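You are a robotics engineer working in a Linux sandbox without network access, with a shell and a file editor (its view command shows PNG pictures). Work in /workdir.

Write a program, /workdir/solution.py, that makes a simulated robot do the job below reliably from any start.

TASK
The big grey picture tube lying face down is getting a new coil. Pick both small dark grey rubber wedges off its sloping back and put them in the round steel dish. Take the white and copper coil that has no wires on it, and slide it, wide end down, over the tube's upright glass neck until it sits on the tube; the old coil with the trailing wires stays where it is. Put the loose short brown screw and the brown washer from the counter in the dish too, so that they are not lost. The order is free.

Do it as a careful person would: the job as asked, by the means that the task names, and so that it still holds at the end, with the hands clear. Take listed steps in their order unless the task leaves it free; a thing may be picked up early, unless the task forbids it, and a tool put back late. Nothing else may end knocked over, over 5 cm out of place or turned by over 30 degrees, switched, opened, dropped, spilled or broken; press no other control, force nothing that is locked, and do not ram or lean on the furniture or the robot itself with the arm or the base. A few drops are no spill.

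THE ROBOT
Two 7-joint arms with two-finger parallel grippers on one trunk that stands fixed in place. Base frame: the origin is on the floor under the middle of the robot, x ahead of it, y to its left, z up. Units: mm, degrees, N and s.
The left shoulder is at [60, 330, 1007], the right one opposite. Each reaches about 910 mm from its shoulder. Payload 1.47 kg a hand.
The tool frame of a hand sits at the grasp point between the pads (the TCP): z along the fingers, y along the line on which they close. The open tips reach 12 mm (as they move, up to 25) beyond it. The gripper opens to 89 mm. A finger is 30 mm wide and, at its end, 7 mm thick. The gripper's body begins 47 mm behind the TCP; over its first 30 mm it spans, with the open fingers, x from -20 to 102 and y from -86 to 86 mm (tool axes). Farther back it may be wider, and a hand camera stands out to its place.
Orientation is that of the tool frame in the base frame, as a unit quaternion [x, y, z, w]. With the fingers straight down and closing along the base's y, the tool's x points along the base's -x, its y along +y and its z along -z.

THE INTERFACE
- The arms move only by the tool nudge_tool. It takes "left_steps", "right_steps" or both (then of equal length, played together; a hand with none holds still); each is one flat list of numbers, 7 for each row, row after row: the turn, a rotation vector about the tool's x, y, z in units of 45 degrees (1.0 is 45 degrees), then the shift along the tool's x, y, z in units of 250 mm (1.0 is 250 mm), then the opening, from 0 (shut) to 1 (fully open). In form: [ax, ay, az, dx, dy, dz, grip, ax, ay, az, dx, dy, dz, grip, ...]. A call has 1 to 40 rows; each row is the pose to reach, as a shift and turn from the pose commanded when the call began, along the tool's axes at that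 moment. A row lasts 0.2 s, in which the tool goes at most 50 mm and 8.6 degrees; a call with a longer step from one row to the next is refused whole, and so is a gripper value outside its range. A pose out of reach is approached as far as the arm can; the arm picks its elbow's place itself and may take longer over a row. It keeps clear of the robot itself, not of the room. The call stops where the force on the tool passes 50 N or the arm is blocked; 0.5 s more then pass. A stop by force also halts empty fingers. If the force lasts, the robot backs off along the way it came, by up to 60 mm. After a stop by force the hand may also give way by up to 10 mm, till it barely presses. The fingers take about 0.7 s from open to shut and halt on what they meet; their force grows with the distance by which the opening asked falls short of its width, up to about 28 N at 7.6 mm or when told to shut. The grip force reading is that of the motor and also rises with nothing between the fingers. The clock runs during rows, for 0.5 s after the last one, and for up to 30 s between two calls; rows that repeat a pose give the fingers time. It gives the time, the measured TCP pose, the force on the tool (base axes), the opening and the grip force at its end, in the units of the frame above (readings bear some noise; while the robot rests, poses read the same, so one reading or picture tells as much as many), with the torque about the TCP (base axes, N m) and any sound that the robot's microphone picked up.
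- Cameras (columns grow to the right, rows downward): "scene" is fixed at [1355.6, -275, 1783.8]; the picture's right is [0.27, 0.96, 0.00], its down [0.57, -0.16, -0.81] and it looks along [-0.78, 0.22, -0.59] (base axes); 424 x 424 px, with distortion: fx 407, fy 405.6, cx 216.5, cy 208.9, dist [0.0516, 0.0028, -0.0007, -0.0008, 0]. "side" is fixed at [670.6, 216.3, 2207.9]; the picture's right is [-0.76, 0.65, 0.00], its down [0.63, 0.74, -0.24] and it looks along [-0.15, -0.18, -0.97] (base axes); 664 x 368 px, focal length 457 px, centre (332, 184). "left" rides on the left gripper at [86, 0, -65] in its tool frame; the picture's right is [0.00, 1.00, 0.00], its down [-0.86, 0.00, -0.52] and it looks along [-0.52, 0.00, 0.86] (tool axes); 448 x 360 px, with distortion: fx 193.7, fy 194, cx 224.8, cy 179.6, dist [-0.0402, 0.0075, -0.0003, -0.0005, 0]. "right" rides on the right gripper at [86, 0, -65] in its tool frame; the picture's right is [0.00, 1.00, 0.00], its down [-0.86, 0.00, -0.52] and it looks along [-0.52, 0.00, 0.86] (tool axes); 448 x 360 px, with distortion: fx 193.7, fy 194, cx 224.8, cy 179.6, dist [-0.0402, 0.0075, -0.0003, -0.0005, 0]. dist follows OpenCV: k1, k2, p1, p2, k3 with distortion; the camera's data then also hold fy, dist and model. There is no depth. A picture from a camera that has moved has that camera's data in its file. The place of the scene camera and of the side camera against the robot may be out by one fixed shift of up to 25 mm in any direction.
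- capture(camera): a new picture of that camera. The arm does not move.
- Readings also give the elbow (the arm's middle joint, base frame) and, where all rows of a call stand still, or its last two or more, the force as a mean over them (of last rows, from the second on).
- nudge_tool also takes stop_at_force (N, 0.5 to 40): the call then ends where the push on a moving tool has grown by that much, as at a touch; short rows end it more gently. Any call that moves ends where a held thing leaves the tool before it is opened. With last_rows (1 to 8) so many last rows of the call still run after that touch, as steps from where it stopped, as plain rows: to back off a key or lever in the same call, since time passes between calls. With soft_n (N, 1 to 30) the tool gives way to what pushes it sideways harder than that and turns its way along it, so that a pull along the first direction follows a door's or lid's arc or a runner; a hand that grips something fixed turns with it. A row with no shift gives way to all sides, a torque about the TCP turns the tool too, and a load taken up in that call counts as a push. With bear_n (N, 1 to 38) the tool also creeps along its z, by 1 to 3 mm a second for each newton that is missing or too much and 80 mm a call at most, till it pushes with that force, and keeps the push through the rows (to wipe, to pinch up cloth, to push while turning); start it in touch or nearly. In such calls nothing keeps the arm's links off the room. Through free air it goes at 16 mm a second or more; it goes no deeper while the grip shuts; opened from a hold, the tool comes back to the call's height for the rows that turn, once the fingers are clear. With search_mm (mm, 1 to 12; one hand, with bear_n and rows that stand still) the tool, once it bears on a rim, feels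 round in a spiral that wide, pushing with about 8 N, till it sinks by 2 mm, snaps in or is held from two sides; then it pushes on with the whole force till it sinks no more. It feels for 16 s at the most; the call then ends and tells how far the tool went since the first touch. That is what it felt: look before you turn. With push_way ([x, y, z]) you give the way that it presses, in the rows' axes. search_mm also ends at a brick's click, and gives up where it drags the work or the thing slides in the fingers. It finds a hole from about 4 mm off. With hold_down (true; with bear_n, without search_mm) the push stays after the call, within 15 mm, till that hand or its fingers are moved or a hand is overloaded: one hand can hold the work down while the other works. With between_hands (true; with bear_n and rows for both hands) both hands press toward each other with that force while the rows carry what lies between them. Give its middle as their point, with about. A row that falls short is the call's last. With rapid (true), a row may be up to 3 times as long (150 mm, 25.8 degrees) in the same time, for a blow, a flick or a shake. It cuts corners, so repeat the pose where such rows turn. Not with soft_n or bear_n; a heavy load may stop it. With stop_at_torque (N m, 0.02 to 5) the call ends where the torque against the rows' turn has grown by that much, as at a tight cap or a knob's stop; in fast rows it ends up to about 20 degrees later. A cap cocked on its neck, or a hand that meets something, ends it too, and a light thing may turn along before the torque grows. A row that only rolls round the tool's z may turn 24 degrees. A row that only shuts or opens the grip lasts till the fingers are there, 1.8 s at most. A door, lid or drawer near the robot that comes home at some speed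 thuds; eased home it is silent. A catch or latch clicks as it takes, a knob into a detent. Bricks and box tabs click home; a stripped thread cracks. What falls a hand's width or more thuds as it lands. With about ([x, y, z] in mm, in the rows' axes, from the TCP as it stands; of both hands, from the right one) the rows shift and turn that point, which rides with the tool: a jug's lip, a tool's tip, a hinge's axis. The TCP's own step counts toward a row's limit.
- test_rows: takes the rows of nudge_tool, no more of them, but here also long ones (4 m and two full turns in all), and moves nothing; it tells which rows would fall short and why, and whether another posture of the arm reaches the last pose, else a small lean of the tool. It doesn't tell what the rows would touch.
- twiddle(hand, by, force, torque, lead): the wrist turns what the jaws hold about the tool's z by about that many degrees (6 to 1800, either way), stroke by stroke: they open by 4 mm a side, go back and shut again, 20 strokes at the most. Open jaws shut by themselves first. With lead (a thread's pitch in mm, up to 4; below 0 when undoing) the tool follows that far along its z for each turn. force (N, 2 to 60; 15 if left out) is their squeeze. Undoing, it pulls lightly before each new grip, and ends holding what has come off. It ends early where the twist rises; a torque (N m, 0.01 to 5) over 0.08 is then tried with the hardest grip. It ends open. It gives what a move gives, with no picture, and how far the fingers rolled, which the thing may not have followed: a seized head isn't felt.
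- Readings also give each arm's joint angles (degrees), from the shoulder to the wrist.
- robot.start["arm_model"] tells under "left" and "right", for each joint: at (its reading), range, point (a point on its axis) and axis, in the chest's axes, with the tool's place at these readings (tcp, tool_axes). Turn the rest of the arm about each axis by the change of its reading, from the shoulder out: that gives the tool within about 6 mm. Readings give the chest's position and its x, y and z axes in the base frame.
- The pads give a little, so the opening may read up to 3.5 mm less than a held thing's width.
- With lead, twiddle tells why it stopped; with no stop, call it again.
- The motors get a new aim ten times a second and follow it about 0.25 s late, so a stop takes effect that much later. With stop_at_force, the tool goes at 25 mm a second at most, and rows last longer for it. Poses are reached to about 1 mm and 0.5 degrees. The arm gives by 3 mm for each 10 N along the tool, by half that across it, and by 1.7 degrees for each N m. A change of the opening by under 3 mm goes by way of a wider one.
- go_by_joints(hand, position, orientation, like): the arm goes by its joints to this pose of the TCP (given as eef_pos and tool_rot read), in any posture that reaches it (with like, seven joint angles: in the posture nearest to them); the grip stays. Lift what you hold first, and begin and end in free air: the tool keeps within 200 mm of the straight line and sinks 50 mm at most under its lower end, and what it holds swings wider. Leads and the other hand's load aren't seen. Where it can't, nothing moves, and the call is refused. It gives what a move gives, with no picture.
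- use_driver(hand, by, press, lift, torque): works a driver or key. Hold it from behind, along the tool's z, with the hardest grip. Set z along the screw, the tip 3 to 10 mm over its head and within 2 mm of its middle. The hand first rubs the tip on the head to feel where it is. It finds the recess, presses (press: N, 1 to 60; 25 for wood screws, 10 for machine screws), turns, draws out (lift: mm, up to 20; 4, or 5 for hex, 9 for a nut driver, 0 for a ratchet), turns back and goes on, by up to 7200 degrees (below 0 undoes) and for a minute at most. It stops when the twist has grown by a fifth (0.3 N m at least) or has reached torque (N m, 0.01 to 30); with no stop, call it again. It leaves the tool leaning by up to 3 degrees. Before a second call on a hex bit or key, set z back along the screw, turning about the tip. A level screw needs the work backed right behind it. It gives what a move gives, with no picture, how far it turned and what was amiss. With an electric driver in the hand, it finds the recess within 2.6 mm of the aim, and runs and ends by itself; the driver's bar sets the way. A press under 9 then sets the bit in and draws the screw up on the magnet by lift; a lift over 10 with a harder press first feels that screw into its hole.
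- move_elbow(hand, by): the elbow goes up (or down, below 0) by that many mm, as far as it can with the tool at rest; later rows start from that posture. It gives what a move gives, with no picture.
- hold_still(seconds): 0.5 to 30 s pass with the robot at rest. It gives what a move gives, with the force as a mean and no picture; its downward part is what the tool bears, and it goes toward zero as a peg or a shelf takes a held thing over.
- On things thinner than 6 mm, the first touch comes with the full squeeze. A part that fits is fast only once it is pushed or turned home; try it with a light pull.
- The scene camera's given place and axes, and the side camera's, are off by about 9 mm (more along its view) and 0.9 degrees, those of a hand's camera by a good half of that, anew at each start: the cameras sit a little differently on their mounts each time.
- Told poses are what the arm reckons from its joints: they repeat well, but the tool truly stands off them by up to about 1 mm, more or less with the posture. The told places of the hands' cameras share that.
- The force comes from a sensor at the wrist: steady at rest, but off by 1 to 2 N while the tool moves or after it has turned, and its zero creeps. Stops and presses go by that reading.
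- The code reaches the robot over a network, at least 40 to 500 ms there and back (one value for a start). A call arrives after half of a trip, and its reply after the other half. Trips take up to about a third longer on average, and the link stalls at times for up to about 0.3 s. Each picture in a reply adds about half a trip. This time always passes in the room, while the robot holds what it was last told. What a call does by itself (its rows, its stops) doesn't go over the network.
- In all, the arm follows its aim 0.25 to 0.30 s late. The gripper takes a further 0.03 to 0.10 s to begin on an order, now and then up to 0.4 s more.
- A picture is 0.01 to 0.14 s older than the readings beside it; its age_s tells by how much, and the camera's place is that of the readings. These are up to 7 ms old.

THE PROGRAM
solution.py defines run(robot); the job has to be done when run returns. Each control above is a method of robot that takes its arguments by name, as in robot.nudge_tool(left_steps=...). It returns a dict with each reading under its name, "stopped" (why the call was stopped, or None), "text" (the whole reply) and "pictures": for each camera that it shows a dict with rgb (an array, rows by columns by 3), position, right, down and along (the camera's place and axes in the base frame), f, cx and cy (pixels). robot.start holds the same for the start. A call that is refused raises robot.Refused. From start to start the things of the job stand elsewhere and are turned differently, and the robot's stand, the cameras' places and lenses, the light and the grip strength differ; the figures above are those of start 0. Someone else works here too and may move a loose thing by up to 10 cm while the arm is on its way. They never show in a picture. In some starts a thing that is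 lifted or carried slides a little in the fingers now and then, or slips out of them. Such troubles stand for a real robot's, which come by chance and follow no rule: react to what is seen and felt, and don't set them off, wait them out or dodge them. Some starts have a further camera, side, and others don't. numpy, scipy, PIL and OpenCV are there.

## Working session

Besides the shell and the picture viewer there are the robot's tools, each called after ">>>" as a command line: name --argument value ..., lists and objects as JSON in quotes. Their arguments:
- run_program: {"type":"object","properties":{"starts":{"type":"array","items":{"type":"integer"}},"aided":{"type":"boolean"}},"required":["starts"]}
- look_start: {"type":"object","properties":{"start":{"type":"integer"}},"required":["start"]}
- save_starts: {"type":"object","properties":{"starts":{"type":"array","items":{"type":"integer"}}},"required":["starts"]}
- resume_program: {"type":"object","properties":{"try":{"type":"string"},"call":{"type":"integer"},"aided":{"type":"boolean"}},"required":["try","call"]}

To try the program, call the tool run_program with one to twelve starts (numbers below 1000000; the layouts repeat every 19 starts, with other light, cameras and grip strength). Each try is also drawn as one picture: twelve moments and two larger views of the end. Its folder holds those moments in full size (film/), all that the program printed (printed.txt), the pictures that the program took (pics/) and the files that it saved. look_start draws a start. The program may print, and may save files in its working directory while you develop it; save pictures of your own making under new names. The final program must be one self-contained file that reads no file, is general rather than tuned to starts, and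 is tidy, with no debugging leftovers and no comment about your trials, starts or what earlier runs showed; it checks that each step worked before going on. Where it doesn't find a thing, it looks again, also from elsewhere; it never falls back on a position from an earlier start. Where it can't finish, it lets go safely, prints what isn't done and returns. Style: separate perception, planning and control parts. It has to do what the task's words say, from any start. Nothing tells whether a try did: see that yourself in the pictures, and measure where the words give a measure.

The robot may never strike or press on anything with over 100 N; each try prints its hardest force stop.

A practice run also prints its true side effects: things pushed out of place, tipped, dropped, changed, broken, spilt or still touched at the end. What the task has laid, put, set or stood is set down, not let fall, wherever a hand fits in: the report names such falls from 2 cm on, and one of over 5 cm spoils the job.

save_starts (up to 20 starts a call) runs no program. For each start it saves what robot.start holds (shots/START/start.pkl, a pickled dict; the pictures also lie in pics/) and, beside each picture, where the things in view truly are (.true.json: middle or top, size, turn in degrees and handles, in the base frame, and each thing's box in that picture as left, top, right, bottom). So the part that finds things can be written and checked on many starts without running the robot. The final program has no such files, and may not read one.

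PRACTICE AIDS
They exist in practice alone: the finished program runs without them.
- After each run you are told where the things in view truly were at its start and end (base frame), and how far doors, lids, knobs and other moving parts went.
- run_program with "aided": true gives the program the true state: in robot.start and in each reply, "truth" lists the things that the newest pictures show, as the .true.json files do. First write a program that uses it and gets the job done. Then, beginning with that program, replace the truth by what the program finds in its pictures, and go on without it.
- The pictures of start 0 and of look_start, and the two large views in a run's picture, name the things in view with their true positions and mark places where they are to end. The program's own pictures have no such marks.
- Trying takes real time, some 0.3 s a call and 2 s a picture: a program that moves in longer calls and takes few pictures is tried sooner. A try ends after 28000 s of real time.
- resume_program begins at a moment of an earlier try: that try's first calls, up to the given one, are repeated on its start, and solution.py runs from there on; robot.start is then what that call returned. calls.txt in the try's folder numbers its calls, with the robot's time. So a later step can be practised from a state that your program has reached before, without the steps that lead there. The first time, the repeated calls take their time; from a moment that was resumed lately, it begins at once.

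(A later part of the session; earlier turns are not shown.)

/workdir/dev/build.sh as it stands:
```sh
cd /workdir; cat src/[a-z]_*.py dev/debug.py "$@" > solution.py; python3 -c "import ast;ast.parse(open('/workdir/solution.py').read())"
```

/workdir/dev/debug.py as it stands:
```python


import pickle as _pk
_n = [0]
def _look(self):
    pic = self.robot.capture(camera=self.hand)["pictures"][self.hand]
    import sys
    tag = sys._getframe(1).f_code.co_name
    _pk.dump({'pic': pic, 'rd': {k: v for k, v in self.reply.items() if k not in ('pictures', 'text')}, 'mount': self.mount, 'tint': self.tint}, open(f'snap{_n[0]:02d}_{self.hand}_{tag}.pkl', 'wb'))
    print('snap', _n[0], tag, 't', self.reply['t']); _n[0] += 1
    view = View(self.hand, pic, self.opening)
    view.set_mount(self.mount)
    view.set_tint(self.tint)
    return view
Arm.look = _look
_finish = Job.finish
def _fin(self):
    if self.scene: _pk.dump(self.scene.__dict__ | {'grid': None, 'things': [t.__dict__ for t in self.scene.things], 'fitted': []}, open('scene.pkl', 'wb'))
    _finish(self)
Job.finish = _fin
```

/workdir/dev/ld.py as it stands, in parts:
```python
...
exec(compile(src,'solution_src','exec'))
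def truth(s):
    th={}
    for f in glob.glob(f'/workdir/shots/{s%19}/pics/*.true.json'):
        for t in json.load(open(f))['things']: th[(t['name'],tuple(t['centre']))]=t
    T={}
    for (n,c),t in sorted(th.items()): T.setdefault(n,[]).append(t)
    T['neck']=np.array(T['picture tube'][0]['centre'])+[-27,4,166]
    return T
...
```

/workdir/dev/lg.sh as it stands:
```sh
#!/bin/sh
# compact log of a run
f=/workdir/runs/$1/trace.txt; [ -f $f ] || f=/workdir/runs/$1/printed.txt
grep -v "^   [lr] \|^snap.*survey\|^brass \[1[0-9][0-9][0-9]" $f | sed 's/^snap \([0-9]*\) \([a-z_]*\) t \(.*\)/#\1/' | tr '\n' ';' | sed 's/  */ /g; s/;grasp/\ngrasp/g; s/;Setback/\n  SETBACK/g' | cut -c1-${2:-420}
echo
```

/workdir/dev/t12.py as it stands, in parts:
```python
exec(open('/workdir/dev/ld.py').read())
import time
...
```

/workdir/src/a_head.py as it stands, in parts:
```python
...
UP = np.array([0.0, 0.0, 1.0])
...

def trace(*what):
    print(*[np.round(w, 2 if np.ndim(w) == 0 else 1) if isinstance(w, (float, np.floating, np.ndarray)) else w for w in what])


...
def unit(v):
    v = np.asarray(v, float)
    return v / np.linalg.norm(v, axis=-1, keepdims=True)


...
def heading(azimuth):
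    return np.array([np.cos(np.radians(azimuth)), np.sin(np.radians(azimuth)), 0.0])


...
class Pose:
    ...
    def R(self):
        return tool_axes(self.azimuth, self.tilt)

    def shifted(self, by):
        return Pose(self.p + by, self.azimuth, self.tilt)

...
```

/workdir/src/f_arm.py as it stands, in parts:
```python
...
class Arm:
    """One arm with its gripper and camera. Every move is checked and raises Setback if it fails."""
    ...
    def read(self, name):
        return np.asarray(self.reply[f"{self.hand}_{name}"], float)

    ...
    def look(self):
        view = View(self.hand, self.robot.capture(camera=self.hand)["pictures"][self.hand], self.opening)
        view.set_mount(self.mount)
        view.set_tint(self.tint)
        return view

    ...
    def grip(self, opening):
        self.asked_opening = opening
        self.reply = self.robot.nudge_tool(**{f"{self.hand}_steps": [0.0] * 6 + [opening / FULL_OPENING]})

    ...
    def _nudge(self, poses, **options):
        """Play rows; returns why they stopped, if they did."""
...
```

View /workdir/runs/011_start20/film.png

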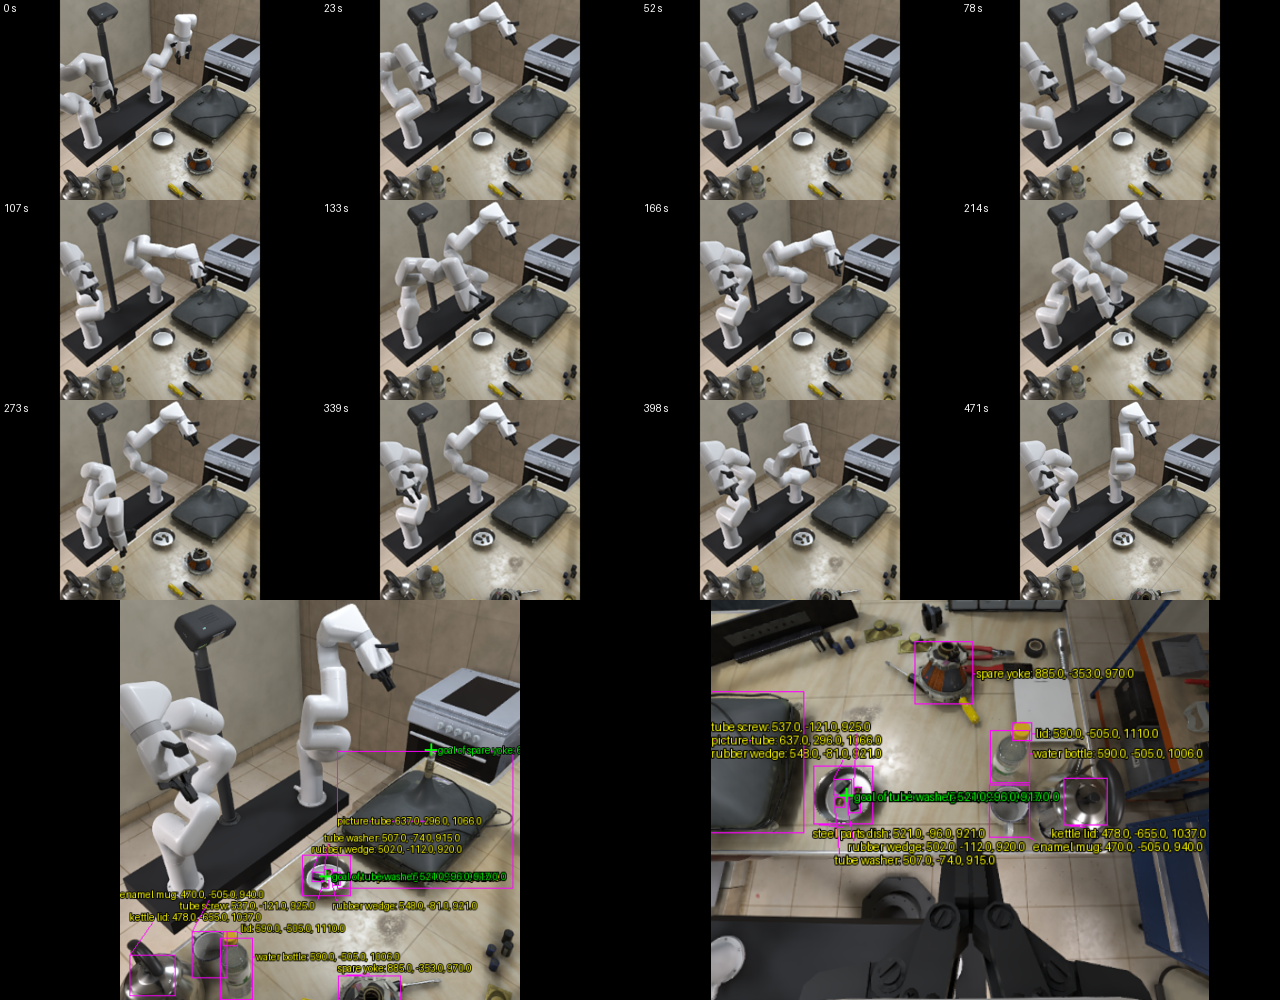

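```bash
cd /workdir; sed -i 's/| cut -c1-${2:-420}/| sed -E "s\/(wedge|brass) \\[[^;]* 0\\.[0-2][0-9]?;\/\/g" | cut -c1-${2:-420}/' dev/lg.sh; for s in 19 21; do echo == $s; dev/lg.sh 011_start$s 330; done; sed -n 228,240p runs/011_start20/printed.txt | cut -c1-250; grep -n "" runs/011_start20/calls.txt | sed -n 150,166p | cut -c1-200
```

```text
== 19
counter 900.35 neck [ 659. 249.6 1231.6];coil [ 815.3 -91.4 1009.9] 0.67;dish [ 616.6 -140.3] 0.64;wedge [626.1 163.7] 69.0 0.57;wedge [571. 276.] 345.0 0.55;brass [ 481.8 -455.1] 463.5 0.44 1.0;brass [ 634.2 -441.7] 351.0 0.59 1.0
grasp wedge right [ 620.7 149.9 1067.4] 69.0 36.09 0.31;#8;wedge [570.6 278.3] 339.0 0.58;wedge [626. 164.6] 66.0 0.55;#9;wedge [570.4 279. ] 339.0 0.57;wedge [625. 163.8] 66.0 0.55;touch True -2.29;held 18.9;store [ 632.8 -129.1 944. ] 19.32 20.32 -1.0;#10;dish [ 617.7 -143.6] 0.63
  SETBACK: the rubber wedge slipped out of the fingers.;fitted [ 3.3 -2.3 -65.5] 0.13;coil [ 815.2 -91.5 1009.9] 0.61;dish [ 616.5 -140.6] 0.65;wedge [570.4 275.9] 342.0 0.63;brass [ 482.3 -455.7] 483.75 0.44 1.0;brass [ 634.7 -442.1] 339.75 0.59 1.0
grasp wedge left [ 556.3 280.5 1067. ] -18.0 36.21 0.13;#19;wedge [570.7 276.7] 342.0 0.66;wedge [591.3 387.8] 276.0 0.32;#20;wedge [570.2 276.7] 342.0 0.62;wedge [592.4 386.8] 276.0 0.3;touch True 1.67;held 18.9;store [ 634. -121.3 944. ] -38.18 20.45 -1.0;#21;dish [ 617. -139.9] 0.57;touch True -0.59;#22;in dish 0.94 1.0
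  SETBACK: no rubber wedge is in sight.;fitted [ 1.3 -4.8 -64. ] 0.12;coil [ 814.6 -92.4 1009.9] 0.6;dish [ 616.2 -140.5] 0.63;brass [ 481.7 -454.8] 456.75 0.45 1.0;brass [ 633.9 -441.7] 351.0 0.6 1.0
  SETBACK: no rubber wedge is in sight.;fitted [ 4.1 -3. -67. ] 0.14;coil [ 814.8 -91.7 1009.9] 0.57;dish [ 616.5 -140.6] 0.66;brass [ 958.2 -306.2] 652.5 -0.22 0.56;brass [ 481.8 -455.5] 492.75 0.44 1.0;brass [ 634.2 -441.7] 339.75 0.56 1.0
  SETBACK: no rubber wedge is in sight.;fitted [ 1.9 3.1 -65.5] 0.11;coil [ 814.3 -92. 1009.9] 0.59;dish [ 616.3 -140.3] 0.63;wedge [1110.7 146.6] 156.0 0.33;brass [ 482.1 -454.4] 452.25 0.45 1.0;brass [ 633.7 -441.5] 344.25 0.58 1.0
  SETBACK: no rubber wedge is in sight.;fitted [ 4.2 -2.9 -67. ] 0.15;coil [ 814.8 -91.9 1009.9] 0.59;dish [ 616.5 -140.6] 0.66;brass [ 481.9 -455.4] 488.25 0.45 1.0;brass [ 634.5 -441.6] 342.0 0.58 1.0
  SETBACK: no rubber wedge is in sight.;fitted [ 5.6 2.9 -68.5] 0.1;coil [ 814.3 -92.1 1009.9] 0.57;dish [ 616.2 -140.3] 0.63;wedge [1115.9 145.6] 159.0 0.36;brass [ 481.8 -454.6] 450.0 0.46 1.0;brass [ 633.7 -441.5] 344.25 0.57 1.0
grasp brass right [ 481.8 -454.6 923.5] -46.46 0 0.19;#63;brass [ 481. -456.9] 555.75 0.48 1.0;#64;brass [ 481.1 -457.6] 594.0 0.48 0.95;brass [ 412.5 -414.4] 247.5 0.0 0.72;touch True 0.84;held 26.5;store [ 591.9 -154.3 938.7] 18.28 0.0 -1.0;#65;dish [ 617.7 -143.1] 0.77;touch True -11.05;#66;in dish 0.97 1.0
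grasp brass right [ 633.7 -441.5 923.5] 4.01 0 0.01;#67;brass [ 634.9 -441.3] 391.5 0.63 1.0;#68;brass [ 633.6 -441.2] 468.0 0.64 1.0;brass [ 662.1 -522.8] 272.25 0.12 0.99;touch True 1.34;held 20.8;store [ 631.7 -167.3 939. ] 75.88 0.0 -0.4;#69;dish [ 618.5 -142.1] 0.73;touch True 1.04;#70;in dish 0.95 1.0
grasp coil left [ 808.3 -90.2 1009.7] -17.23 60 0.07;#71;coil [ 814.8 -89.5 1009.9] 0.96;#72;coil [ 815.5 -90. 1009.9] 0.97;touch True 0.66;held 59.2;#73;collar [-0.4 2.7 1.5] 0.86;#74;collar [ 0.8 -0.1 -1.5] 0.9;#75;collar [0.5 0.4 0. ] 0.93;tip [-0.6 1.3 -8. ] 0.92;#76;collar [ 0.2 -0.2 0. ] 0.92;tip [ 0.1 -0.3 -8.2] 0.91;seat

== 21
counter 900.84 neck [ 658.9 349.3 1231.3];coil [ 718.8 -132.3 1010.3] 0.69;dish [499.4 -3.2] 0.57;wedge [570.7 376.9] 342.0 0.64;wedge [625.5 263.6] 72.0 0.51;wedge [1072.7 57.6] 45.0 0.39;brass [ 572.8 -213.3] 515.25 0.48 1.0;brass [ 670.3 -339.1] 303.75 0.47 1.0
grasp wedge left [ 556.8 381.4 1067.7] -18.0 35.75 0.26;#8;wedge [626.1 263.6] 75.0 0.59;wedge [570.6 376.7] 342.0 0.59;#9;wedge [625.5 264.3] 75.0 0.61;wedge [591.8 483.7] 276.0 0.3
  SETBACK: the rubber wedge is not where it was seen.;coil [ 719. -132.8 1010.3] 0.73;dish [499.5 -2.9] 0.56;wedge [570.7 376.2] 342.0 0.65;wedge [624.9 263.8] 66.0 0.52;wedge [1072.4 58.7] 45.0 0.47;brass [ 573.3 -214.1] 510.75 0.42 1.0;brass [ 968.6 -417.3] 324.0 1.18 0.51;brass [ 670.7 -339.3] 319.5 0.5 1.0;brass [ 963.9 -563
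grasp wedge left [ 556.4 380.8 1067.7] -18.0 36.34 0.26;#18;wedge [626.1 263.5] 75.0 0.56;wedge [570.4 376.1] 345.0 0.56;#19;wedge [625.5 263.8] 75.0 0.58;wedge [591.5 485.8] 276.0 0.29
  SETBACK: the rubber wedge is not where it was seen.;coil [ 719.3 -132.8 1010.3] 0.71;dish [499.6 -3.1] 0.57;wedge [570.7 375.7] 345.0 0.62;wedge [625.7 263.3] 69.0 0.48;wedge [1072.4 57.1] 42.0 0.36;brass [ 573. -214.4] 524.25 0.47 1.0;brass [ 670.2 -338.9] 290.25 0.45 1.0
grasp wedge left [ 556.5 379.5 1067.7] -15.0 35.97 0.22;#28;wedge [626.3 263.5] 75.0 0.63;wedge [570.5 376.5] 342.0 0.59;#29;wedge [625.9 264.2] 75.0 0.58;wedge [591.5 484.7] 279.0 0.3
  SETBACK: the rubber wedge is not where it was seen.;coil [ 719.3 -132.8 1010.3] 0.75;dish [499.8 -2.2] 0.57;wedge [570.7 376.4] 342.0 0.65;wedge [625. 263.8] 66.0 0.52;wedge [1073.7 58.7] 48.0 0.44;brass [ 573.6 -214.5] 497.25 0.43 1.0;brass [ 670.7 -339.1] 321.75 0.5 1.0;brass [ 969. -419.] 245.25 1.19 0.5
grasp wedge left [ 556.5 381. 1067.7] -18.0 36.25 0.26;#38;wedge [570.6 376.4] 345.0 0.6;wedge [626.5 263.9] 75.0 0.58;#39;wedge [625.9 263.9] 75.0 0.58;wedge [591.9 485.9] 276.0 0.28
  SETBACK: the rubber wedge is not where it was seen.;coil [ 719.5 -133. 1010.3] 0.65;dish [500.2 -2.6] 0.57;wedge [571.2 376.8] 342.0 0.63;wedge [625.2 263. ] 72.0 0.44;wedge [1072.7 58.4] 51.0 0.44;brass [ 573.5 -215. ] 546.75 0.49 1.0;brass [ 670.5 -339.2] 265.5 0.45 1.0
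grasp wedge left [ 557. 381.4 1067.6] -18.0 36.35 0.26;#48;wedge [626.8 263.3] 75.0 0.6;wedge [570.8 376. ] 345.0 0.59;#49;wedge [625.7 263.4] 72.0 0.54;wedge [592.2 484.7] 276.0 0.29
  SETBACK: the rubber wedge is not where it was seen.;coil [ 719.4 -132.8 1010.3] 0.75;dish [500. -2.] 0.57;wedge [570.9 377. ] 339.0 0.65;wedge [624.3 264.4] 66.0 0.5;wedge [1074.2 59.7] 45.0 0.43;brass [ 573.7 -214.3] 501.75 0.42 1.0;brass [ 968.9 -416.5] 366.75 1.19 0.5;brass [ 670.5 -339. ] 317.25 0.51 1.0
grasp wedge left [ 557.1 382.3 1067.7] -21.0 36.01 0.29;#58;wedge [626.9 263. ] 75.0 0.64;wedge [570.9 376.5] 345.0 0.6;#59;wedge [625.9 264.2] 75.0 0.57;wedge [592. 487.5] 273.0 0.29
  SETBACK: the rubber wedge is not where it was seen.;coil [ 719.4 -132.8 1010.3] 0.65;dish [500.1 -2.4] 0.57;wedge [571.5 376.8] 342.0 0.6;wedge [625.5 263.1] 72.0 0.48;wedge [1072.4 58.5] 48.0 0.42;brass [ 573.6 -214.3] 526.5 0.48 1.0;brass [ 670.7 -338.6] 272.25 0.45 1.0
grasp brass right [ 573.6 -214.3 924. ] -2.3 0 0.01;#68;brass [ 574.4 -214.3] 513.0 0.49 1.0;#69;brass [ 579.2 -116.6] 540.0 0.5 1.0
grasp brass right [ 579.2 -116.6 924. ] 37.35 0 0.01;#70;brass [ 579.8 -115.4] 510.75 0.5 1.0;#71;brass [ 579.4 -114.2] 562.5 0.53 1.0;touch True 0.43;held 25.6
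  SETBACK: the screw or washer slipped out of the fingers.;fitted [ 0.2 5.4 -67. ] 0.17;coil [ 719.6 -132.9 1010.3] 0.75;dish [500. -2.1] 0.56;wedge [571. 376.5] 342.0 0.65;wedge [625.4 263.9] 66.0 0.5;wedge [1074.4 55. ] 6.0 0.38;brass [ 608.2 -144.1] 522.0 0.49 1.0;brass [ 968.8 -417.2] 326.25 1.16 0.5;brass [ 670.7 -339.1] 32
grasp brass left [ 611.1 -145.5 927.8] -25.85 20 1.67;#80;brass [ 608. -143.1] 549.0 0.47 1.0;#81;brass [ 608.1 -143. ] 582.75 0.47 0.96;brass [ 566.3 -189.7] 346.5 0.15 1.0;touch True -6.75;held 0.0
  SETBACK: the fingers did not close on the screw or washer.;fitted [ 1.1 -4. -67. ] 0.16;coil [ 720.2 -133.3 1010.3] 0.65;dish [500.3 -2.4] 0.58;wedge [571.4 376.7] 342.0 0.61;wedge [626.8 263. ] 72.0 0.48;wedge [1071.9 58.4] 51.0 0.4;brass [ 608.1 -144.4] 555.75 0.47 1.0;brass [ 670.5 -339.2] 265.5 0.45 1.0
grasp brass right [ 670.5 -339.2 924. ] -0.87 0 0.0;#90;brass [ 670.4 -337.4] 364.5 0.59 1.0;#91;brass [ 669.3 -337.1] 454.5 0.62 1.0;touch True 0.43;held 20.7;store [524.6 11.6 939.5] 36.33 0.0 -1.0;#92;dish [505.9 -0.6] 0.46;touch True -6.47;#93;in dish 0.94 1.0
grasp brass right [ 610.7 -142.6 927.8] 33.71 20 1.67;#94;brass [ 607.9 -143.5] 537.75 0.45 1.0;#95;brass [ 608.3 -143.2] 569.25 0.54 1.0;touch True 0.69;held 25.6;store [484. -12.9 942.9] 36.79 20.0 -1.0;#96;dish [501. -3.5] 0.61;touch True -0.03;#97;in dish 0.82 1.0
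grasp coil left [ 715.1 -129.7 1010.1] -35.06 60 0.0;#98;coil [ 719.6 -130.2 1010.3] 0.95;#99;coil [ 719.8 -130.6 1010.3] 0.95;touch True -0.15;held 54.0;#100;collar [ 0. -1.1 1.5] 0.83;#101;collar [-1.4 -0.3 -1.5] 0.87;#102;collar [-0.3 0.2 0. ] 0.88;tip [-0.7 0.3 -8.5] 0.91;#103;collar [-0. 0. 0.] 0.9;tip [-0.7 0.3 -8.7] 0.91;

snap 45 find_again t 320.8
coil [ 785.3  -88.3 1009. ] 0.97
   l [ 779.2  -86.6 1045. ] -18 60 72.9 [-0.2 -0.4 -0.8] 
   l [ 779.2  -86.1 1009. ] -18 60 72.9 [0.3 0.3 1.2] stopped in row 15 (left hand): the force on the tool changed by as much as was asked; the 
touch True -0.17
   l [ 779.3  -86.2 1011.9] -18 60 72.9 [-0.1  0.1  0.3] 
held 51.5
   l [ 779.4  -86.7 1070.3] -18 60 51.5 [-0.3  0.2 -4.3] 
snap 46 take t 330.1
collar [-0.5  0.5  3. ] 0.93
   l [ 708.8   72.9 1273.4] -12 61 0.0 [-0.5  1.5  1.3] stopped in row 15 (left hand): the held thing left the tool; the commanded pose is now the
Setback: the coil slipped out of the fingers.
   l [ 361.4  399.4 1349.4] 0 45 0.0 [0.3 0.6 0.2] 
150:150 305.6 s nudge_tool
151:151 305.7 s capture
152:152 309.7 s nudge_tool
153:153 310.9 s nudge_tool
154:154 316.2 s nudge_tool
155:155 316.2 s test_rows
156:156 316.3 s capture
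157:157 320.8 s nudge_tool
158:158 320.8 s capture
159:159 321.9 s nudge_tool
160:160 325.6 s nudge_tool
161:161 326.6 s nudge_tool
162:162 328.3 s nudge_tool
163:163 330.1 s nudge_tool
164:164 330.1 s capture
165:165 333.9 s nudge_tool
166:166 338.1 s nudge_tool
```

```bash
cd /workdir; for s in 24 27; do echo == $s; dev/lg.sh 011_start$s 300; done; grep -n -B4 -A2 "5[0-9] N\|passed\|limit" runs/011_start2[47]/printed.txt | cut -c1-220 | head -40
```

```text
== 24
counter 900.38 neck [ 660.1 299.7 1231.6];coil [ 799.7 -47. 1009.9] 0.68;dish [499.6 -81.8] 0.6;wedge [627.3 214.2] 69.0 0.52;wedge [572.1 325. ] 342.0 0.56;wedge [1075.7 13.1] 45.0 0.41;brass [ 545.7 -293.4] 517.5 0.41 1.0;brass [634.7 21.9] 317.25 0.43 0.97
grasp wedge left [ 558. 329.6 1067.2] -18.0 36.2 0.19;#8;wedge [628.1 213.8] 75.0 0.67;wedge [572.7 325.5] 345.0 0.61;#9;wedge [627.9 214.6] 75.0 0.6;wedge [572.3 325.9] 345.0 0.58;touch True 1.42;held 19.2;store [517.4 -62.2 944.1] -40.61 20.28 -1.0;#10;dish [497.1 -83.4] 0.44;touch True -16.93;#11
grasp wedge right [ 622. 200.4 1067.5] 69.0 36.05 0.28;#12;wedge [628.2 217.8] 69.0 0.55;#13;wedge [627.7 216.8] 66.0 0.61;touch True -1.91;held 18.7
  SETBACK: the right hand did not arrive: stopped in row 4 (right hand): the force on the tool passed its limit at 51 N (the readings are from after the stop); the commanded pose is now the measured one.
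  SETBACK: the right hand did not arrive: out of reach.;fitted [ 1.7 5.4 -71.5] 0.14;coil [ 799.2 -47.2 1009.9] 0.65;dish [499.9 -82.2] 0.58;wedge [1075.8 13.2] 48.0 0.48;wedge [1093.1 -25.8] 6.0 0.37;wedge [1079.7 3.3] 345.0 0.34;brass [ 545.5 -293. ] 490.5 0.41 1.0;brass [634.5 21.4] 315.0 0.42 0.
grasp brass right [ 545.5 -293. 923.6] 4.36 0 0.0;#24;brass [ 545.6 -295.3] 513.0 0.45 1.0;#25;brass [ 547.1 -295.4] 551.25 0.48 1.0;touch True -0.13;held 26.0;store [ 514.2 -104.1 938.7] -33.56 0.0 0.81;#26;dish [501.1 -82.2] 0.47;touch True -0.48;#27;in dish 0.97 1.0
grasp brass right [635.2 24.4 927.3] 76.45 20 1.77;#28;brass [634. 21.9] 330.75 0.6 0.97;brass [523.3 75.4] 209.25 -0.0 0.73;#29;brass [569.5 61.4] 200.25 0.03 0.75
  SETBACK: the screw or washer is not where it was seen.;fitted [ 2.5 -3.2 -64. ] 0.12;coil [ 799.8 -47.4 1009.9] 0.61;dish [500.1 -80.9] 0.59;brass [594.1 -58.1] 294.75 0.42 1.0
grasp brass right [594.1 -58.1 923.6] 11.98 0 0.01;#38;brass [593.8 -59.3] 337.5 0.56 1.0;#39;brass [594.6 -58.4] 389.25 0.59 0.94;touch True 0.17;held 20.8;store [486.1 -56.7 939.1] 2.68 0.0 0.8;#40;dish [499.5 -82.4] 0.69;touch True -0.64;#41;in dish 0.95 1.0
grasp coil left [ 793.7 -45.8 1009.7] -15.03 60 0.07;#42;coil [ 798.6 -48.8 1009.9] 0.96;#43;coil [ 799. -49.3 1009.9] 0.97;touch True 0.19;held 51.2;#44;collar [-0.1 -0.1 0. ] 0.9;#45;collar [ 0.6 -0.4 0. ] 0.92;#46;collar [-0. 0.2 -1.5] 0.94;tip [ 0.7 -0.2 -5.6] 0.92;#47;collar [0.1 0.3 0. ] 0.94;

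== 27
counter 899.86 neck [ 709.9 250.4 1231.1];coil [ 751.4 -222.3 1009.4] 0.72;dish [ 549.1 -213.7] 0.63;wedge [677.2 164.1] 69.0 0.61;wedge [620.7 277.1] 339.0 0.51;brass [ 711.1 -329.3] 528.75 0.49 1.0;brass [ 543.4 -362.7] 371.25 0.6 1.0
grasp wedge right [ 670.5 146.6 1066.2] 69.0 44.05 0.74;#8;wedge [622.6 278.3] 336.0 0.59;wedge [677.3 165.2] 69.0 0.46;#9;wedge [622.9 278.7] 336.0 0.5;wedge [677.1 164.9] 66.0 0.56;touch True -1.95;held 18.9
  SETBACK: the right hand did not arrive: stopped in row 4 (right hand): the force on the tool passed its limit at 50 N (the readings are from after the stop); the commanded pose is now the measured one.;fitted [ 3.1 6.1 -70. ] 0.17;coil [ 751.9 -222.4 1009.4] 0.76;dish [ 548.9 -213.5] 0.63;wedge [6
grasp wedge left [ 607.6 282.9 1066.6] -21.0 36.04 0.17;#20;wedge [621.5 276.3] 342.0 0.59;#21;wedge [620.3 276.7] 345.0 0.48;touch True 0.66;held 19.2;store [ 529.2 -233.6 943.6] -50.22 20.02 -1.0;#22;dish [ 549.8 -214.1] 0.53;touch True -1.82;#23;in dish 0.92 1.0
grasp brass right [ 715.3 -326.3 925.7] 30.11 12 1.59;#24;brass [ 713.1 -330.2] 544.5 0.45 1.0;#25;brass [ 714.6 -328.7] 499.5 0.48 1.0;touch True -10.04
  SETBACK: the touch came -10 mm from where it was expected.;fitted [ -0.4 4.3 -67. ] 0.15;coil [ 751.4 -222.6 1009.4] 0.74;dish [ 548.8 -214.3] 0.65;brass [ 711. -329.4] 537.75 0.51 1.0;brass [ 543.6 -362.6] 353.25 0.56 1.0;brass [ 531.4 -295.3] 263.25 -0.02 0.8
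grasp brass right [ 543.6 -362.6 923. ] -3.86 0 0.0;#34;brass [ 542.6 -363.1] 463.5 0.49 1.0;#35;brass [ 544.8 -436.4] 472.5 0.62 1.0
grasp brass right [ 544.8 -436.4 923. ] 2.62 0 0.01;#36;brass [ 544.5 -437.3] 418.5 0.56 1.0;#37;brass [ 544.8 -437.7] 504.0 0.58 1.0;touch True -0.85;held 20.7;store [ 534.8 -190. 938.5] -13.57 0.0 -0.28;#38;dish [ 548.3 -216.3] 0.71;touch True -1.16;#39;in dish 0.96 1.0
grasp brass right [ 713.8 -327.8 926.8] 30.05 20 1.7;#40;brass [ 712.7 -330.8] 533.25 0.44 1.0;#41;brass [ 713.7 -330.5] 567.0 0.46 1.0;touch True -7.08;held 0.0
  SETBACK: the fingers did not close on the screw or washer.;fitted [ 2.1 4.5 -68.5] 0.19;coil [ 752.3 -222.3 1009.4] 0.8;dish [ 549.1 -213.5] 0.67;brass [ 711.4 -328.9] 585.0 0.5 1.0
grasp brass right [ 713.6 -326.6 926.8] 45.1 20 1.73;#50;brass [ 712.7 -330.6] 542.25 0.44 1.0;#51;brass [ 714.2 -328.9] 513.0 0.45 1.0;touch True -2.27;held 0.0
  SETBACK: the fingers did not close on the screw or washer.;fitted [ 0.5 -1.4 -62.5] 0.17;coil [ 752.7 -221.3 1009.4] 0.76;dish [ 548.8 -214.2] 0.65;brass [ 706.7 -325.7] 549.0 0.51 1.0
grasp brass right [ 709.7 -324.9 926.8] 15.38 20 1.75;#60;brass [ 708. -327.6] 506.25 0.45 1.0;#61;brass [ 708.6 -326.7] 549.0 0.49 1.0;touch True -7.93;held 0.0
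  SETBACK: the fingers did not close on the screw or washer.;fitted [ 1.4 2.2 -65.5] 0.17;coil [ 753.1 -221.1 1009.4] 0.79;dish [ 549. -213.7] 0.66;brass [ 707.1 -325. ] 569.25 0.52 1.0
grasp brass right [ 708.7 -322.3 926.8] 60.44 20 1.82;#70;brass [ 709. -326.1] 546.75 0.47 1.0;#71;brass [ 710.8 -324.2] 501.75 0.45 1.0;touch True 0.51;held 25.9;store [ 565.5 -219.9 941.9] 72.01 20.0 1.68;#72;dish [ 550.5 -215.3] 0.59
  SETBACK: the screw or washer slipped out of the fingers.;fitted [ 0.9 -1.6 -62.5] 0.14;coil [ 753.2 -221.3 1009.4] 0.78;dish [ 554.6 -213.7] 0.66
  SETBACK: no screw or washer is in sight.;fitted [ 2.1 1.8 -65.5] 0.17;coil [ 753.5 -221.1 1009.4] 0.83;dish [ 554.7 -213.1] 0.66;brass [ 772. -653.5] 258.75 0.24 1.0
grasp coil left [ 747.1 -216. 1008.4] -38.47 65 0.85;#89;coil [ 753. -218.9 1009.4] 0.93;#90;coil [ 752.9 -218.8 1009.4] 0.94;touch True -1.1;held 51.4;#91;collar [ 2.5 -1.2 1.5] 0.64;#92;collar [ 0.5 -0.1 -1.5] 0.88;#93;collar [0.3 0.5 0. ] 0.88;tip [-1. 0.9 -8.1] 0.88;#94;collar [ 0.3 -0.4 -1.5] 0

runs/011_start24/printed.txt-69-   r [ 622.5  201.9 1069.9] 69 36 41.1 [-0.2 -0.3  0.7] stopped in row 14 (right hand): the force on the tool changed by as much as was asked; the
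runs/011_start24/printed.txt-70-touch True -1.91
runs/011_start24/printed.txt-71-   r [ 621.4  200.7 1071.6] 69 36 41.1 [ 0.   0.1 -0.1] 
runs/011_start24/printed.txt-72-held 18.7
runs/011_start24/printed.txt:73:   r [ 618.   195.5 1086.1] 69 37 18.7 [-0.2 -1.6  3.6] stopped in row 4 (right hand): the force on the tool passed its limit at 51 N (the reading
runs/011_start24/printed.txt:74:Setback: the right hand did not arrive: stopped in row 4 (right hand): the force on the tool passed its limit at 51 N (the readings are from after the stop); the commanded pose is now the 
runs/011_start24/printed.txt-75-   r [ 366.1 -397.4 1339.7] 0 44 18.7 [-0.1  0.  -0.4] 
runs/011_start24/printed.txt-76-Setback: the right hand did not arrive: out of reach.
--
runs/011_start27/printed.txt-43-   r [ 670.3  146.1 1067.8] 69 44 42.2 [0.  0.2 0.1] stopped in row 15 (right hand): the force on the tool changed by as much as was asked; the
runs/011_start27/printed.txt-44-touch True -1.95
runs/011_start27/printed.txt-45-   r [ 669.2  144.4 1068.7] 69 44 42.2 [ 0.   0.  -0.1] 
runs/011_start27/printed.txt-46-held 18.9
runs/011_start27/printed.txt:47:   r [ 667.5  139.6 1073.5] 69 45 18.9 [-0.1 -0.5  0.2] stopped in row 4 (right hand): the force on the tool passed its limit at 50 N (the reading
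runs/011_start27/printed.txt:48:Setback: the right hand did not arrive: stopped in row 4 (right hand): the force on the tool passed its limit at 50 N (the readings are from after the stop); the commanded pose is now the 
runs/011_start27/printed.txt-49-   r [ 361.5 -399.3 1349.6] 0 45 18.9 [-0.4  0.3 -0.1] 
runs/011_start27/printed.txt-50-   l [ 430.1  220.  1329.6] 20 48 0.0 [-2.  -0.1  1.5] 
```

```bash
cd /workdir; cat dev/show.py | head -30; python3 dev/show.py pics/a.png 1 3 runs/011_start21/snap09* runs/011_start24/snap13* runs/011_start27/snap09* runs/011_start27/snap25* runs/011_start27/snap41* runs/011_start21/snap81*; grep -n "hand_over\|^   [lr]" runs/011_start24/printed.txt | sed -n 28,40p | cut -c1-120; python3 - <<'E'
import pickle,numpy as np
for f in ['runs/011_start24/snap13_right_find_again.pkl','runs/011_start27/snap09_right_find_again.pkl','runs/011_start20/snap33_right_find_again.pkl','runs/011_start19/snap09_right_find_again.pkl']:
    d=pickle.load(open(f,'rb'))['rd']; print(d['right_eef_pos'],d['right_joint angles'],d['right_elbow'])
print([ (j['range']) for j in pickle.load(open('shots/0/start.pkl','rb'))['arm_model']['right']['joints']] if 0 else pickle.load(open('shots/0/start.pkl','rb'))['arm_model']['right'].keys())
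E
```

```text
import sys,cv2,numpy as np,pickle,glob,os
# show.py out scale ncols [crop=x0,y0,x1,y1] pkl...
out=sys.argv[1]; sc=float(sys.argv[2]); nc=int(sys.argv[3]); fs=sys.argv[4:]; crop=None
if fs[0].startswith('crop='): crop=[int(x) for x in fs[0][5:].split(',')]; fs=fs[1:]
ims=[]
for f in fs:
    im=pickle.load(open(f,'rb'))['pic']['rgb'][...,::-1] if f.endswith('pkl') else cv2.imread(f)
    if crop: im=im[crop[1]:crop[3],crop[0]:crop[2]]
    im=cv2.resize(np.ascontiguousarray(im),None,fx=sc,fy=sc,interpolation=cv2.INTER_CUBIC if sc>=1 else cv2.INTER_AREA)
    cv2.putText(im,os.path.basename(f)[:-4],(4,14),0,0.45,(0,255,255),1); ims.append(im)
H=max(i.shape[0] for i in ims);W=max(i.shape[1] for i in ims)
nr=(len(ims)+nc-1)//nc
M=np.zeros((nr*H,nc*W,3),np.uint8)
for k,i in enumerate(ims): M[k//nc*H:k//nc*H+i.shape[0],k%nc*W:k%nc*W+i.shape[1]]=i
cv2.imwrite(out,M)
75:   r [ 366.1 -397.4 1339.7] 0 44 18.7 [-0.1  0.  -0.4] 
77:   r [ 359.9 -400.2 1350.1] 0 45 18.7 [-0.1  0.   0.1] 
78:   l [ 430.2  219.5 1330. ] 20 48 0.0 [0.1 0.1 0.2] 
80:   l [ 480.3   40.7 1319.6] -25 40 0.0 [ 0.2 -0.2  0.1] 
82:   l [ 560.1  179.5 1329.3] -5 30 0.0 [ 0.3 -0.3  0.3] 
84:   l [ 520.1  420.4 1339.3] -15 35 0.0 [ 0.  -0.3 -0.1] 
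86:   l [ 359.7  399.7 1349.5] 0 45 0.0 [ 0.1  0.3 -0.2] 
87:   r [ 430.2 -420.2 1299. ] 15 38 18.7 [ 0.   0.2 -0.2] 
89:   r [ 579.5 -380.1 1279.5] -10 30 18.7 [-0.3  0.1 -0.3] 
91:   r [ 539.9 -129.4 1301.6] 5 25 18.7 [ 0.   0.3 -0.4] 
93:   r [ 469.5 -160.5 1320.4] 40 48 18.7 [-0.1  0.1 -0.1] 
95:   r [ 359.5 -399.3 1349.9] 0 45 18.7 [-0.1  0.2  0. ] 
113:   r [ 442.  -114.5 1070.1] 29 21 18.7 [-0.5  0.3  0. ] 
[615.5, 184.0, 1097.6] [8.0, 49.9, 62.7, 56.7, -34.2, 58.6, -15.2] [291.0, -249.9, 1176.9]
[661.1, 125.2, 1092.5] [-8.8, 54.5, 74.9, 68.0, -38.7, 49.0, -19.3] [310.9, -318.0, 1166.0]
[563.4, 181.5, 1095.9] [-93.8, -56.3, 89.6, 71.9, 88.1, 80.4, -57.5] [128.9, -90.0, 1170.2]
[612.7, 130.4, 1096.2] [-7.7, 47.3, 72.8, 71.3, -36.4, 55.8, -14.2] [291.1, -311.1, 1194.1]
dict_keys(['at', 'range', 'point', 'axis', 'slides', 'tcp', 'tool_axes'])
```

View /workdir/pics/a.png

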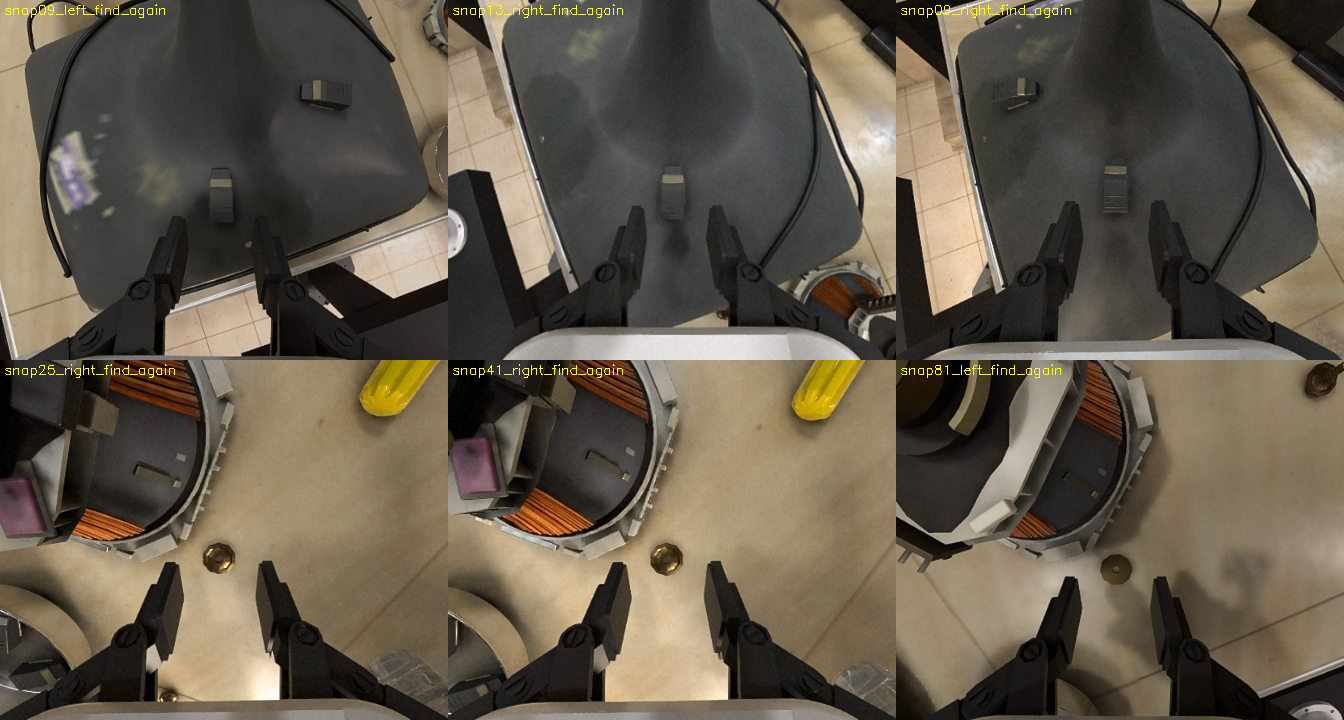

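```bash
cd /workdir; grep -n "snap 1[2-4]" runs/011_start24/printed.txt; awk '$2>88 && $2<125' runs/011_start24/calls.txt | tr '\n' ';'; sed -n 60,74p runs/011_start24/printed.txt | cut -c1-100; python3 - <<'E'
import pickle,numpy as np
m=pickle.load(open('/workdir/shots/0/start.pkl','rb'))['arm_model']['right']
print(m['range'])
E
```

```text
63:snap 12 find_again t 99.8
66:snap 13 find_again t 105.0
79:snap 14 survey t 126.6
39 88.2 s nudge_tool;40 88.3 s capture;41 93.4 s nudge_tool;42 94.6 s nudge_tool;43 99.8 s nudge_tool;44 99.9 s test_rows;45 100.1 s capture;46 105.0 s nudge_tool;47 105.2 s capture;48 106.7 s nudge_tool;49 110.1 s nudge_tool;50 111.2 s nudge_tool;51 112.5 s nudge_tool;52 113.9 s nudge_tool;53 122.1 s nudge_tool;54 123.2 s nudge_tool;55 124.3 s nudge_tool;grasp wedge right [ 622.   200.4 1067.5] 69.0 36.05 0.28
   l [ 360.9  399.8 1350.8] 0 45 27.6 [ 0.   0.  -0.3] 
   r [ 595.2  131.  1168.1] 69 36 41.1 [-0.4 -0.1 -0.5] 
snap 12 find_again t 99.8
wedge [628.2 217.8] 69.0 0.55
   r [ 615.5  184.  1097.6] 69 36 41.1 [0.2 0.2 0.1] 
snap 13 find_again t 105.0
wedge [627.7 216.8] 66.0 0.61
   r [ 614.2  182.9 1097.2] 69 36 41.1 [0. 0. 0.] 
   r [ 622.5  201.9 1069.9] 69 36 41.1 [-0.2 -0.3  0.7] stopped in row 14 (right hand): the force on
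touch True -1.91
   r [ 621.4  200.7 1071.6] 69 36 41.1 [ 0.   0.1 -0.1] 
held 18.7
   r [ 618.   195.5 1086.1] 69 37 18.7 [-0.2 -1.6  3.6] stopped in row 4 (right hand): the force on 
Setback: the right hand did not arrive: stopped in row 4 (right hand): the force on the tool passed 
[[-175.0, 175.0], [-116.0, 118.0], [-175.0, 175.0], [-3.0, 181.0], [-175.0, 175.0], [-95.0, 178.0], [-175.0, 175.0]]
```

```bash
cd /workdir; cat > dev/x1.py <<'E'


def run(robot):
    import json
    arm = Arm(robot, "right"); arm.asked_opening = 0.0
    def show(tag):
        r = arm.reply
        print(tag, r['t'], r['right_eef_pos'], r['right_joint angles'], r['right_elbow'], r['right_force'], r['right_moment'], r['right_opening'], r['right_grasp_force'], (r['stopped'] or '')[:60], [k for k in r if 'sound' in k or 'hear' in k])
    show('start')
    robot.capture(camera='scene'); robot.capture(camera='right')
    p = arm.pose
    for k in range(1, 8):
        arm._nudge([p.shifted(-k * 3.0 * p.R[:, 2])], stop_at_force=10)
        show(k)
        if k in (2, 5): robot.capture(camera='right')
    print(arm.reply['text'])
    robot.capture(camera='scene')
E
sed -i 's/^def trace(\*what):/def trace(*what):/' src/a_head.py; python3 - <<'E'
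s=open('/workdir/src/a_head.py').read()
s=s.replace("else w for w in what])","else w for w in what], file=open('trace.txt', 'a'))")
open('/workdir/src/a_head.py','w').write(s)
s=open('/workdir/dev/debug.py').read()
s=s.replace("print('snap',","trace('snap',")
s+='''
_print = print
def print(*a, **k):
    _print(*a, **k)
    if 'file' not in k: _print(*a, file=open('trace.txt', 'a'))
'''
open('/workdir/dev/debug.py','w').write(s)
s=open('/workdir/dev/ld.py').read()
s=s.replace("def truth(s)","def trace(*what):\n    print(*[np.round(w, 2 if np.ndim(w) == 0 else 1) if isinstance(w, (float, np.floating, np.ndarray)) else w for w in what])\ndef truth(s)")
open('/workdir/dev/ld.py','w').write(s)
E
sh dev/build.sh dev/x1.py
```

```text
(no output)
```

>>> resume_program --try "011_start24" --call 51

```text
start 24: the program ran to its end; ended at 122 s after 12 calls; force stops 0; side effects: wedge is still touched; picture: runs/012_start24/film.png
truly, at the start (base frame, mm): rubber wedge middle [573.0, 327.0, 1050.0], turned 163.0 degrees; steel parts dish middle [497.0, -81.0, 921.0], turned 111.0 degrees; rubber wedge middle [626.0, 216.0, 1052.0], turned -112.0 degrees; spare yoke middle [798.0, -48.0, 955.0], turned -11.0 degrees; picture tube middle [687.0, 296.0, 1066.0], turned -90.0 degrees; tube screw middle [632.0, 21.0, 911.0], turned 141.0 degrees; tube washer middle [542.0, -295.0, 901.0], turned -17.0 degrees; lid middle [640.0, -505.0, 1110.0], turned -90.0 degrees; enamel mug middle [520.0, -505.0, 940.0], turned -180.0 degrees; kettle lid middle [528.0, -655.0, 1037.0], turned 180.0 degrees; water bottle middle [640.0, -505.0, 1006.0], turned -90.0 degrees
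truly, at the end (base frame, mm): rubber wedge middle [518.0, -66.0, 921.0], turned 140.0 degrees; steel parts dish middle [497.0, -81.0, 921.0], turned 111.0 degrees; rubber wedge middle [626.0, 216.0, 1052.0], turned -110.0 degrees; spare yoke middle [798.0, -48.0, 955.0], turned -11.0 degrees; picture tube middle [687.0, 296.0, 1066.0], turned -90.0 degrees; tube screw middle [632.0, 21.0, 911.0], turned 141.0 degrees; tube washer middle [542.0, -295.0, 901.0], turned -17.0 degrees; degaussing lead middle [725.0, 333.0, 1006.0]
rt 112.5 [619.8, 201.5, 1071.8] [11.3, 53.0, 60.5, 54.4, -34.8, 56.9, -15.2] [296.0, -236.1, 1163.0] [-3.1, -0.9, -0.1] [-0.03, 0.08, -0.05] 18.7 28.1  []
1 113.8 [619.5, 201.5, 1071.8] [10.7, 52.5, 60.5, 55.7, -35.0, 55.8, -15.0] [295.0, -239.0, 1165.1] [0.5, 4.1, -2.0] [0.04, 0.01, -0.08] 18.7 27.8  []
2 115.1 [619.6, 201.4, 1071.8] [10.7, 52.6, 60.5, 55.6, -34.8, 55.8, -15.2] [296.0, -239.0, 1164.0] [-1.3, 1.5, -0.1] [0.03, 0.05, -0.05] 18.7 27.8 stopped in row 1 (right hand): the force on the tool changed []
3 116.6 [619.6, 201.5, 1071.8] [10.9, 52.5, 60.2, 55.4, -34.6, 56.0, -15.3] [295.0, -237.8, 1165.1] [-1.5, 2.4, 0.1] [0.03, 0.05, -0.06] 18.7 27.2 stopped in row 1 (right hand): the force on the tool changed []
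4 117.8 [619.6, 201.4, 1071.8] [11.0, 52.5, 60.1, 55.3, -34.3, 56.0, -15.4] [295.0, -238.0, 1163.9] [-1.5, 2.5, 0.0] [0.04, -0.01, -0.07] 18.7 27.8 stopped in row 1 (right hand): the force on the tool changed []
5 119.0 [619.5, 201.6, 1071.8] [11.2, 52.3, 59.7, 55.3, -34.3, 56.1, -15.4] [295.1, -236.9, 1165.0] [-1.7, 2.5, 0.1] [0.05, 0.03, -0.08] 18.7 27.8 stopped in row 1 (right hand): the force on the tool changed []
6 120.5 [619.6, 201.5, 1071.8] [11.2, 52.4, 59.6, 55.2, -33.9, 56.1, -15.6] [295.1, -236.9, 1165.0] [-1.0, 3.0, 0.0] [0.05, 0.05, -0.03] 18.7 28.0 stopped in row 1 (right hand): the force on the tool changed []
7 121.7 [619.7, 201.4, 1071.8] [11.3, 52.4, 59.5, 55.0, -33.6, 56.2, -15.7] [295.1, -236.9, 1165.0] [-0.9, 3.2, 0.0] [0.04, 0.04, -0.04] 18.7 28.0 stopped in row 1 (right hand): the force on the tool changed []
t: 121.7
left_eef_pos: [361.4, 400.1, 1350.8]
left_tool_rot: [0.924, -0.002, 0.382, -0.002]
left_force: [-0.1, 0.1, -0.2]
left_moment: [-0.01, -0.03, -0.01]
left_opening: 27.6
left_grasp_force: 0.1
left_joint angles: [-31.0, -46.8, 1.4, 108.2, 21.8, 78.3, -26.5]
left_elbow: [-92.1, 238.0, 1246.0]
right_eef_pos: [619.7, 201.4, 1071.8]
right_tool_rot: [0.783, 0.539, 0.254, -0.177]
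right_force: [-0.9, 3.2, 0.0]
right_moment: [0.04, 0.04, -0.04]
right_opening: 18.7
right_grasp_force: 28.0
right_joint angles: [11.3, 52.4, 59.5, 55.0, -33.6, 56.2, -15.7]
right_elbow: [295.1, -236.9, 1165.0]
right joints allow a turn about the tool's z of: [210.0, -160.0]
chest position: [-0.0, 0.2, 1006.9]
chest axes: [[1.0, 0.0, 0.0], [0.0, 1.0, -0.0001], [0.0, 0.0001, 1.0]]
stopped in row 1 (right hand): the force on the tool changed by as much as was asked; the commanded pose now lies on the row's line, as far along as the tool got
```

```bash
cd /workdir; cat > dev/x1.py <<'E'


def run(robot):
    arm = Arm(robot, "right"); arm.asked_opening = 0.0
    def show(tag):
        r = arm.reply
        print(tag, r['t'], r['right_eef_pos'], r['right_force'], r['right_moment'], r['right_opening'], (r['stopped'] or '')[:10])
    show('start')
    arm.look()
    p = arm.pose; a = heading(p.azimuth); s = np.cross(UP, a)
    for name, d in (('back', -p.R[:, 2]), ('up', UP), ('downslope', unit(-a - 0.28 * UP)), ('side', s), ('side-', -s), ('upslope', unit(a + 0.3 * UP))):
        for k in (2, 4):
            arm._nudge([p.shifted(k * d)] * 3)
            show(f'{name} {k}')
        arm._nudge([p] * 3)
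    show('home')
    arm.look()
    arm.grip(42.0); show('open')
    arm._nudge([p.shifted(-4 * p.R[:, 2])] * 3); show('back 4 open')
    arm.look()
E
sh dev/build.sh dev/x1.py; awk '$2>50 && $2<75' runs/011_start19/calls.txt | tr '\n' ';'; sed -n 40,50p runs/011_start19/printed.txt | cut -c1-100
```

```text
23 54.3 s nudge_tool;24 59.2 s nudge_tool;25 59.4 s test_rows;26 59.7 s capture;27 64.8 s nudge_tool;28 65.0 s capture;29 66.7 s nudge_tool;30 70.4 s nudge_tool;31 71.5 s nudge_tool;32 72.7 s nudge_tool;   r [ 612.7  130.4 1096.2] 69 36 41.6 [-0.2 -0.2  0. ] 
snap 9 find_again t 64.8
wedge [570.4 279. ] 339.0 0.57
wedge [625.  163.8] 66.0 0.55
   r [ 612.6  130.3 1096.4] 69 36 41.6 [-0.1  0.   0.1] 
   r [ 619.6  149.  1069.4] 69 36 41.6 [-0.1 -0.1  0.6] stopped in row 14 (right hand): the force on
touch True -2.29
   r [ 618.8  147.6 1070.4] 69 36 41.6 [-0.1 -0.2  0.1] 
held 18.9
   r [ 594.7   81.6 1169.1] 69 36 19.1 [-0.2  0.   0.1] 
store [ 632.8 -129.1  944. ] 19.32 20.32 -1.0
```

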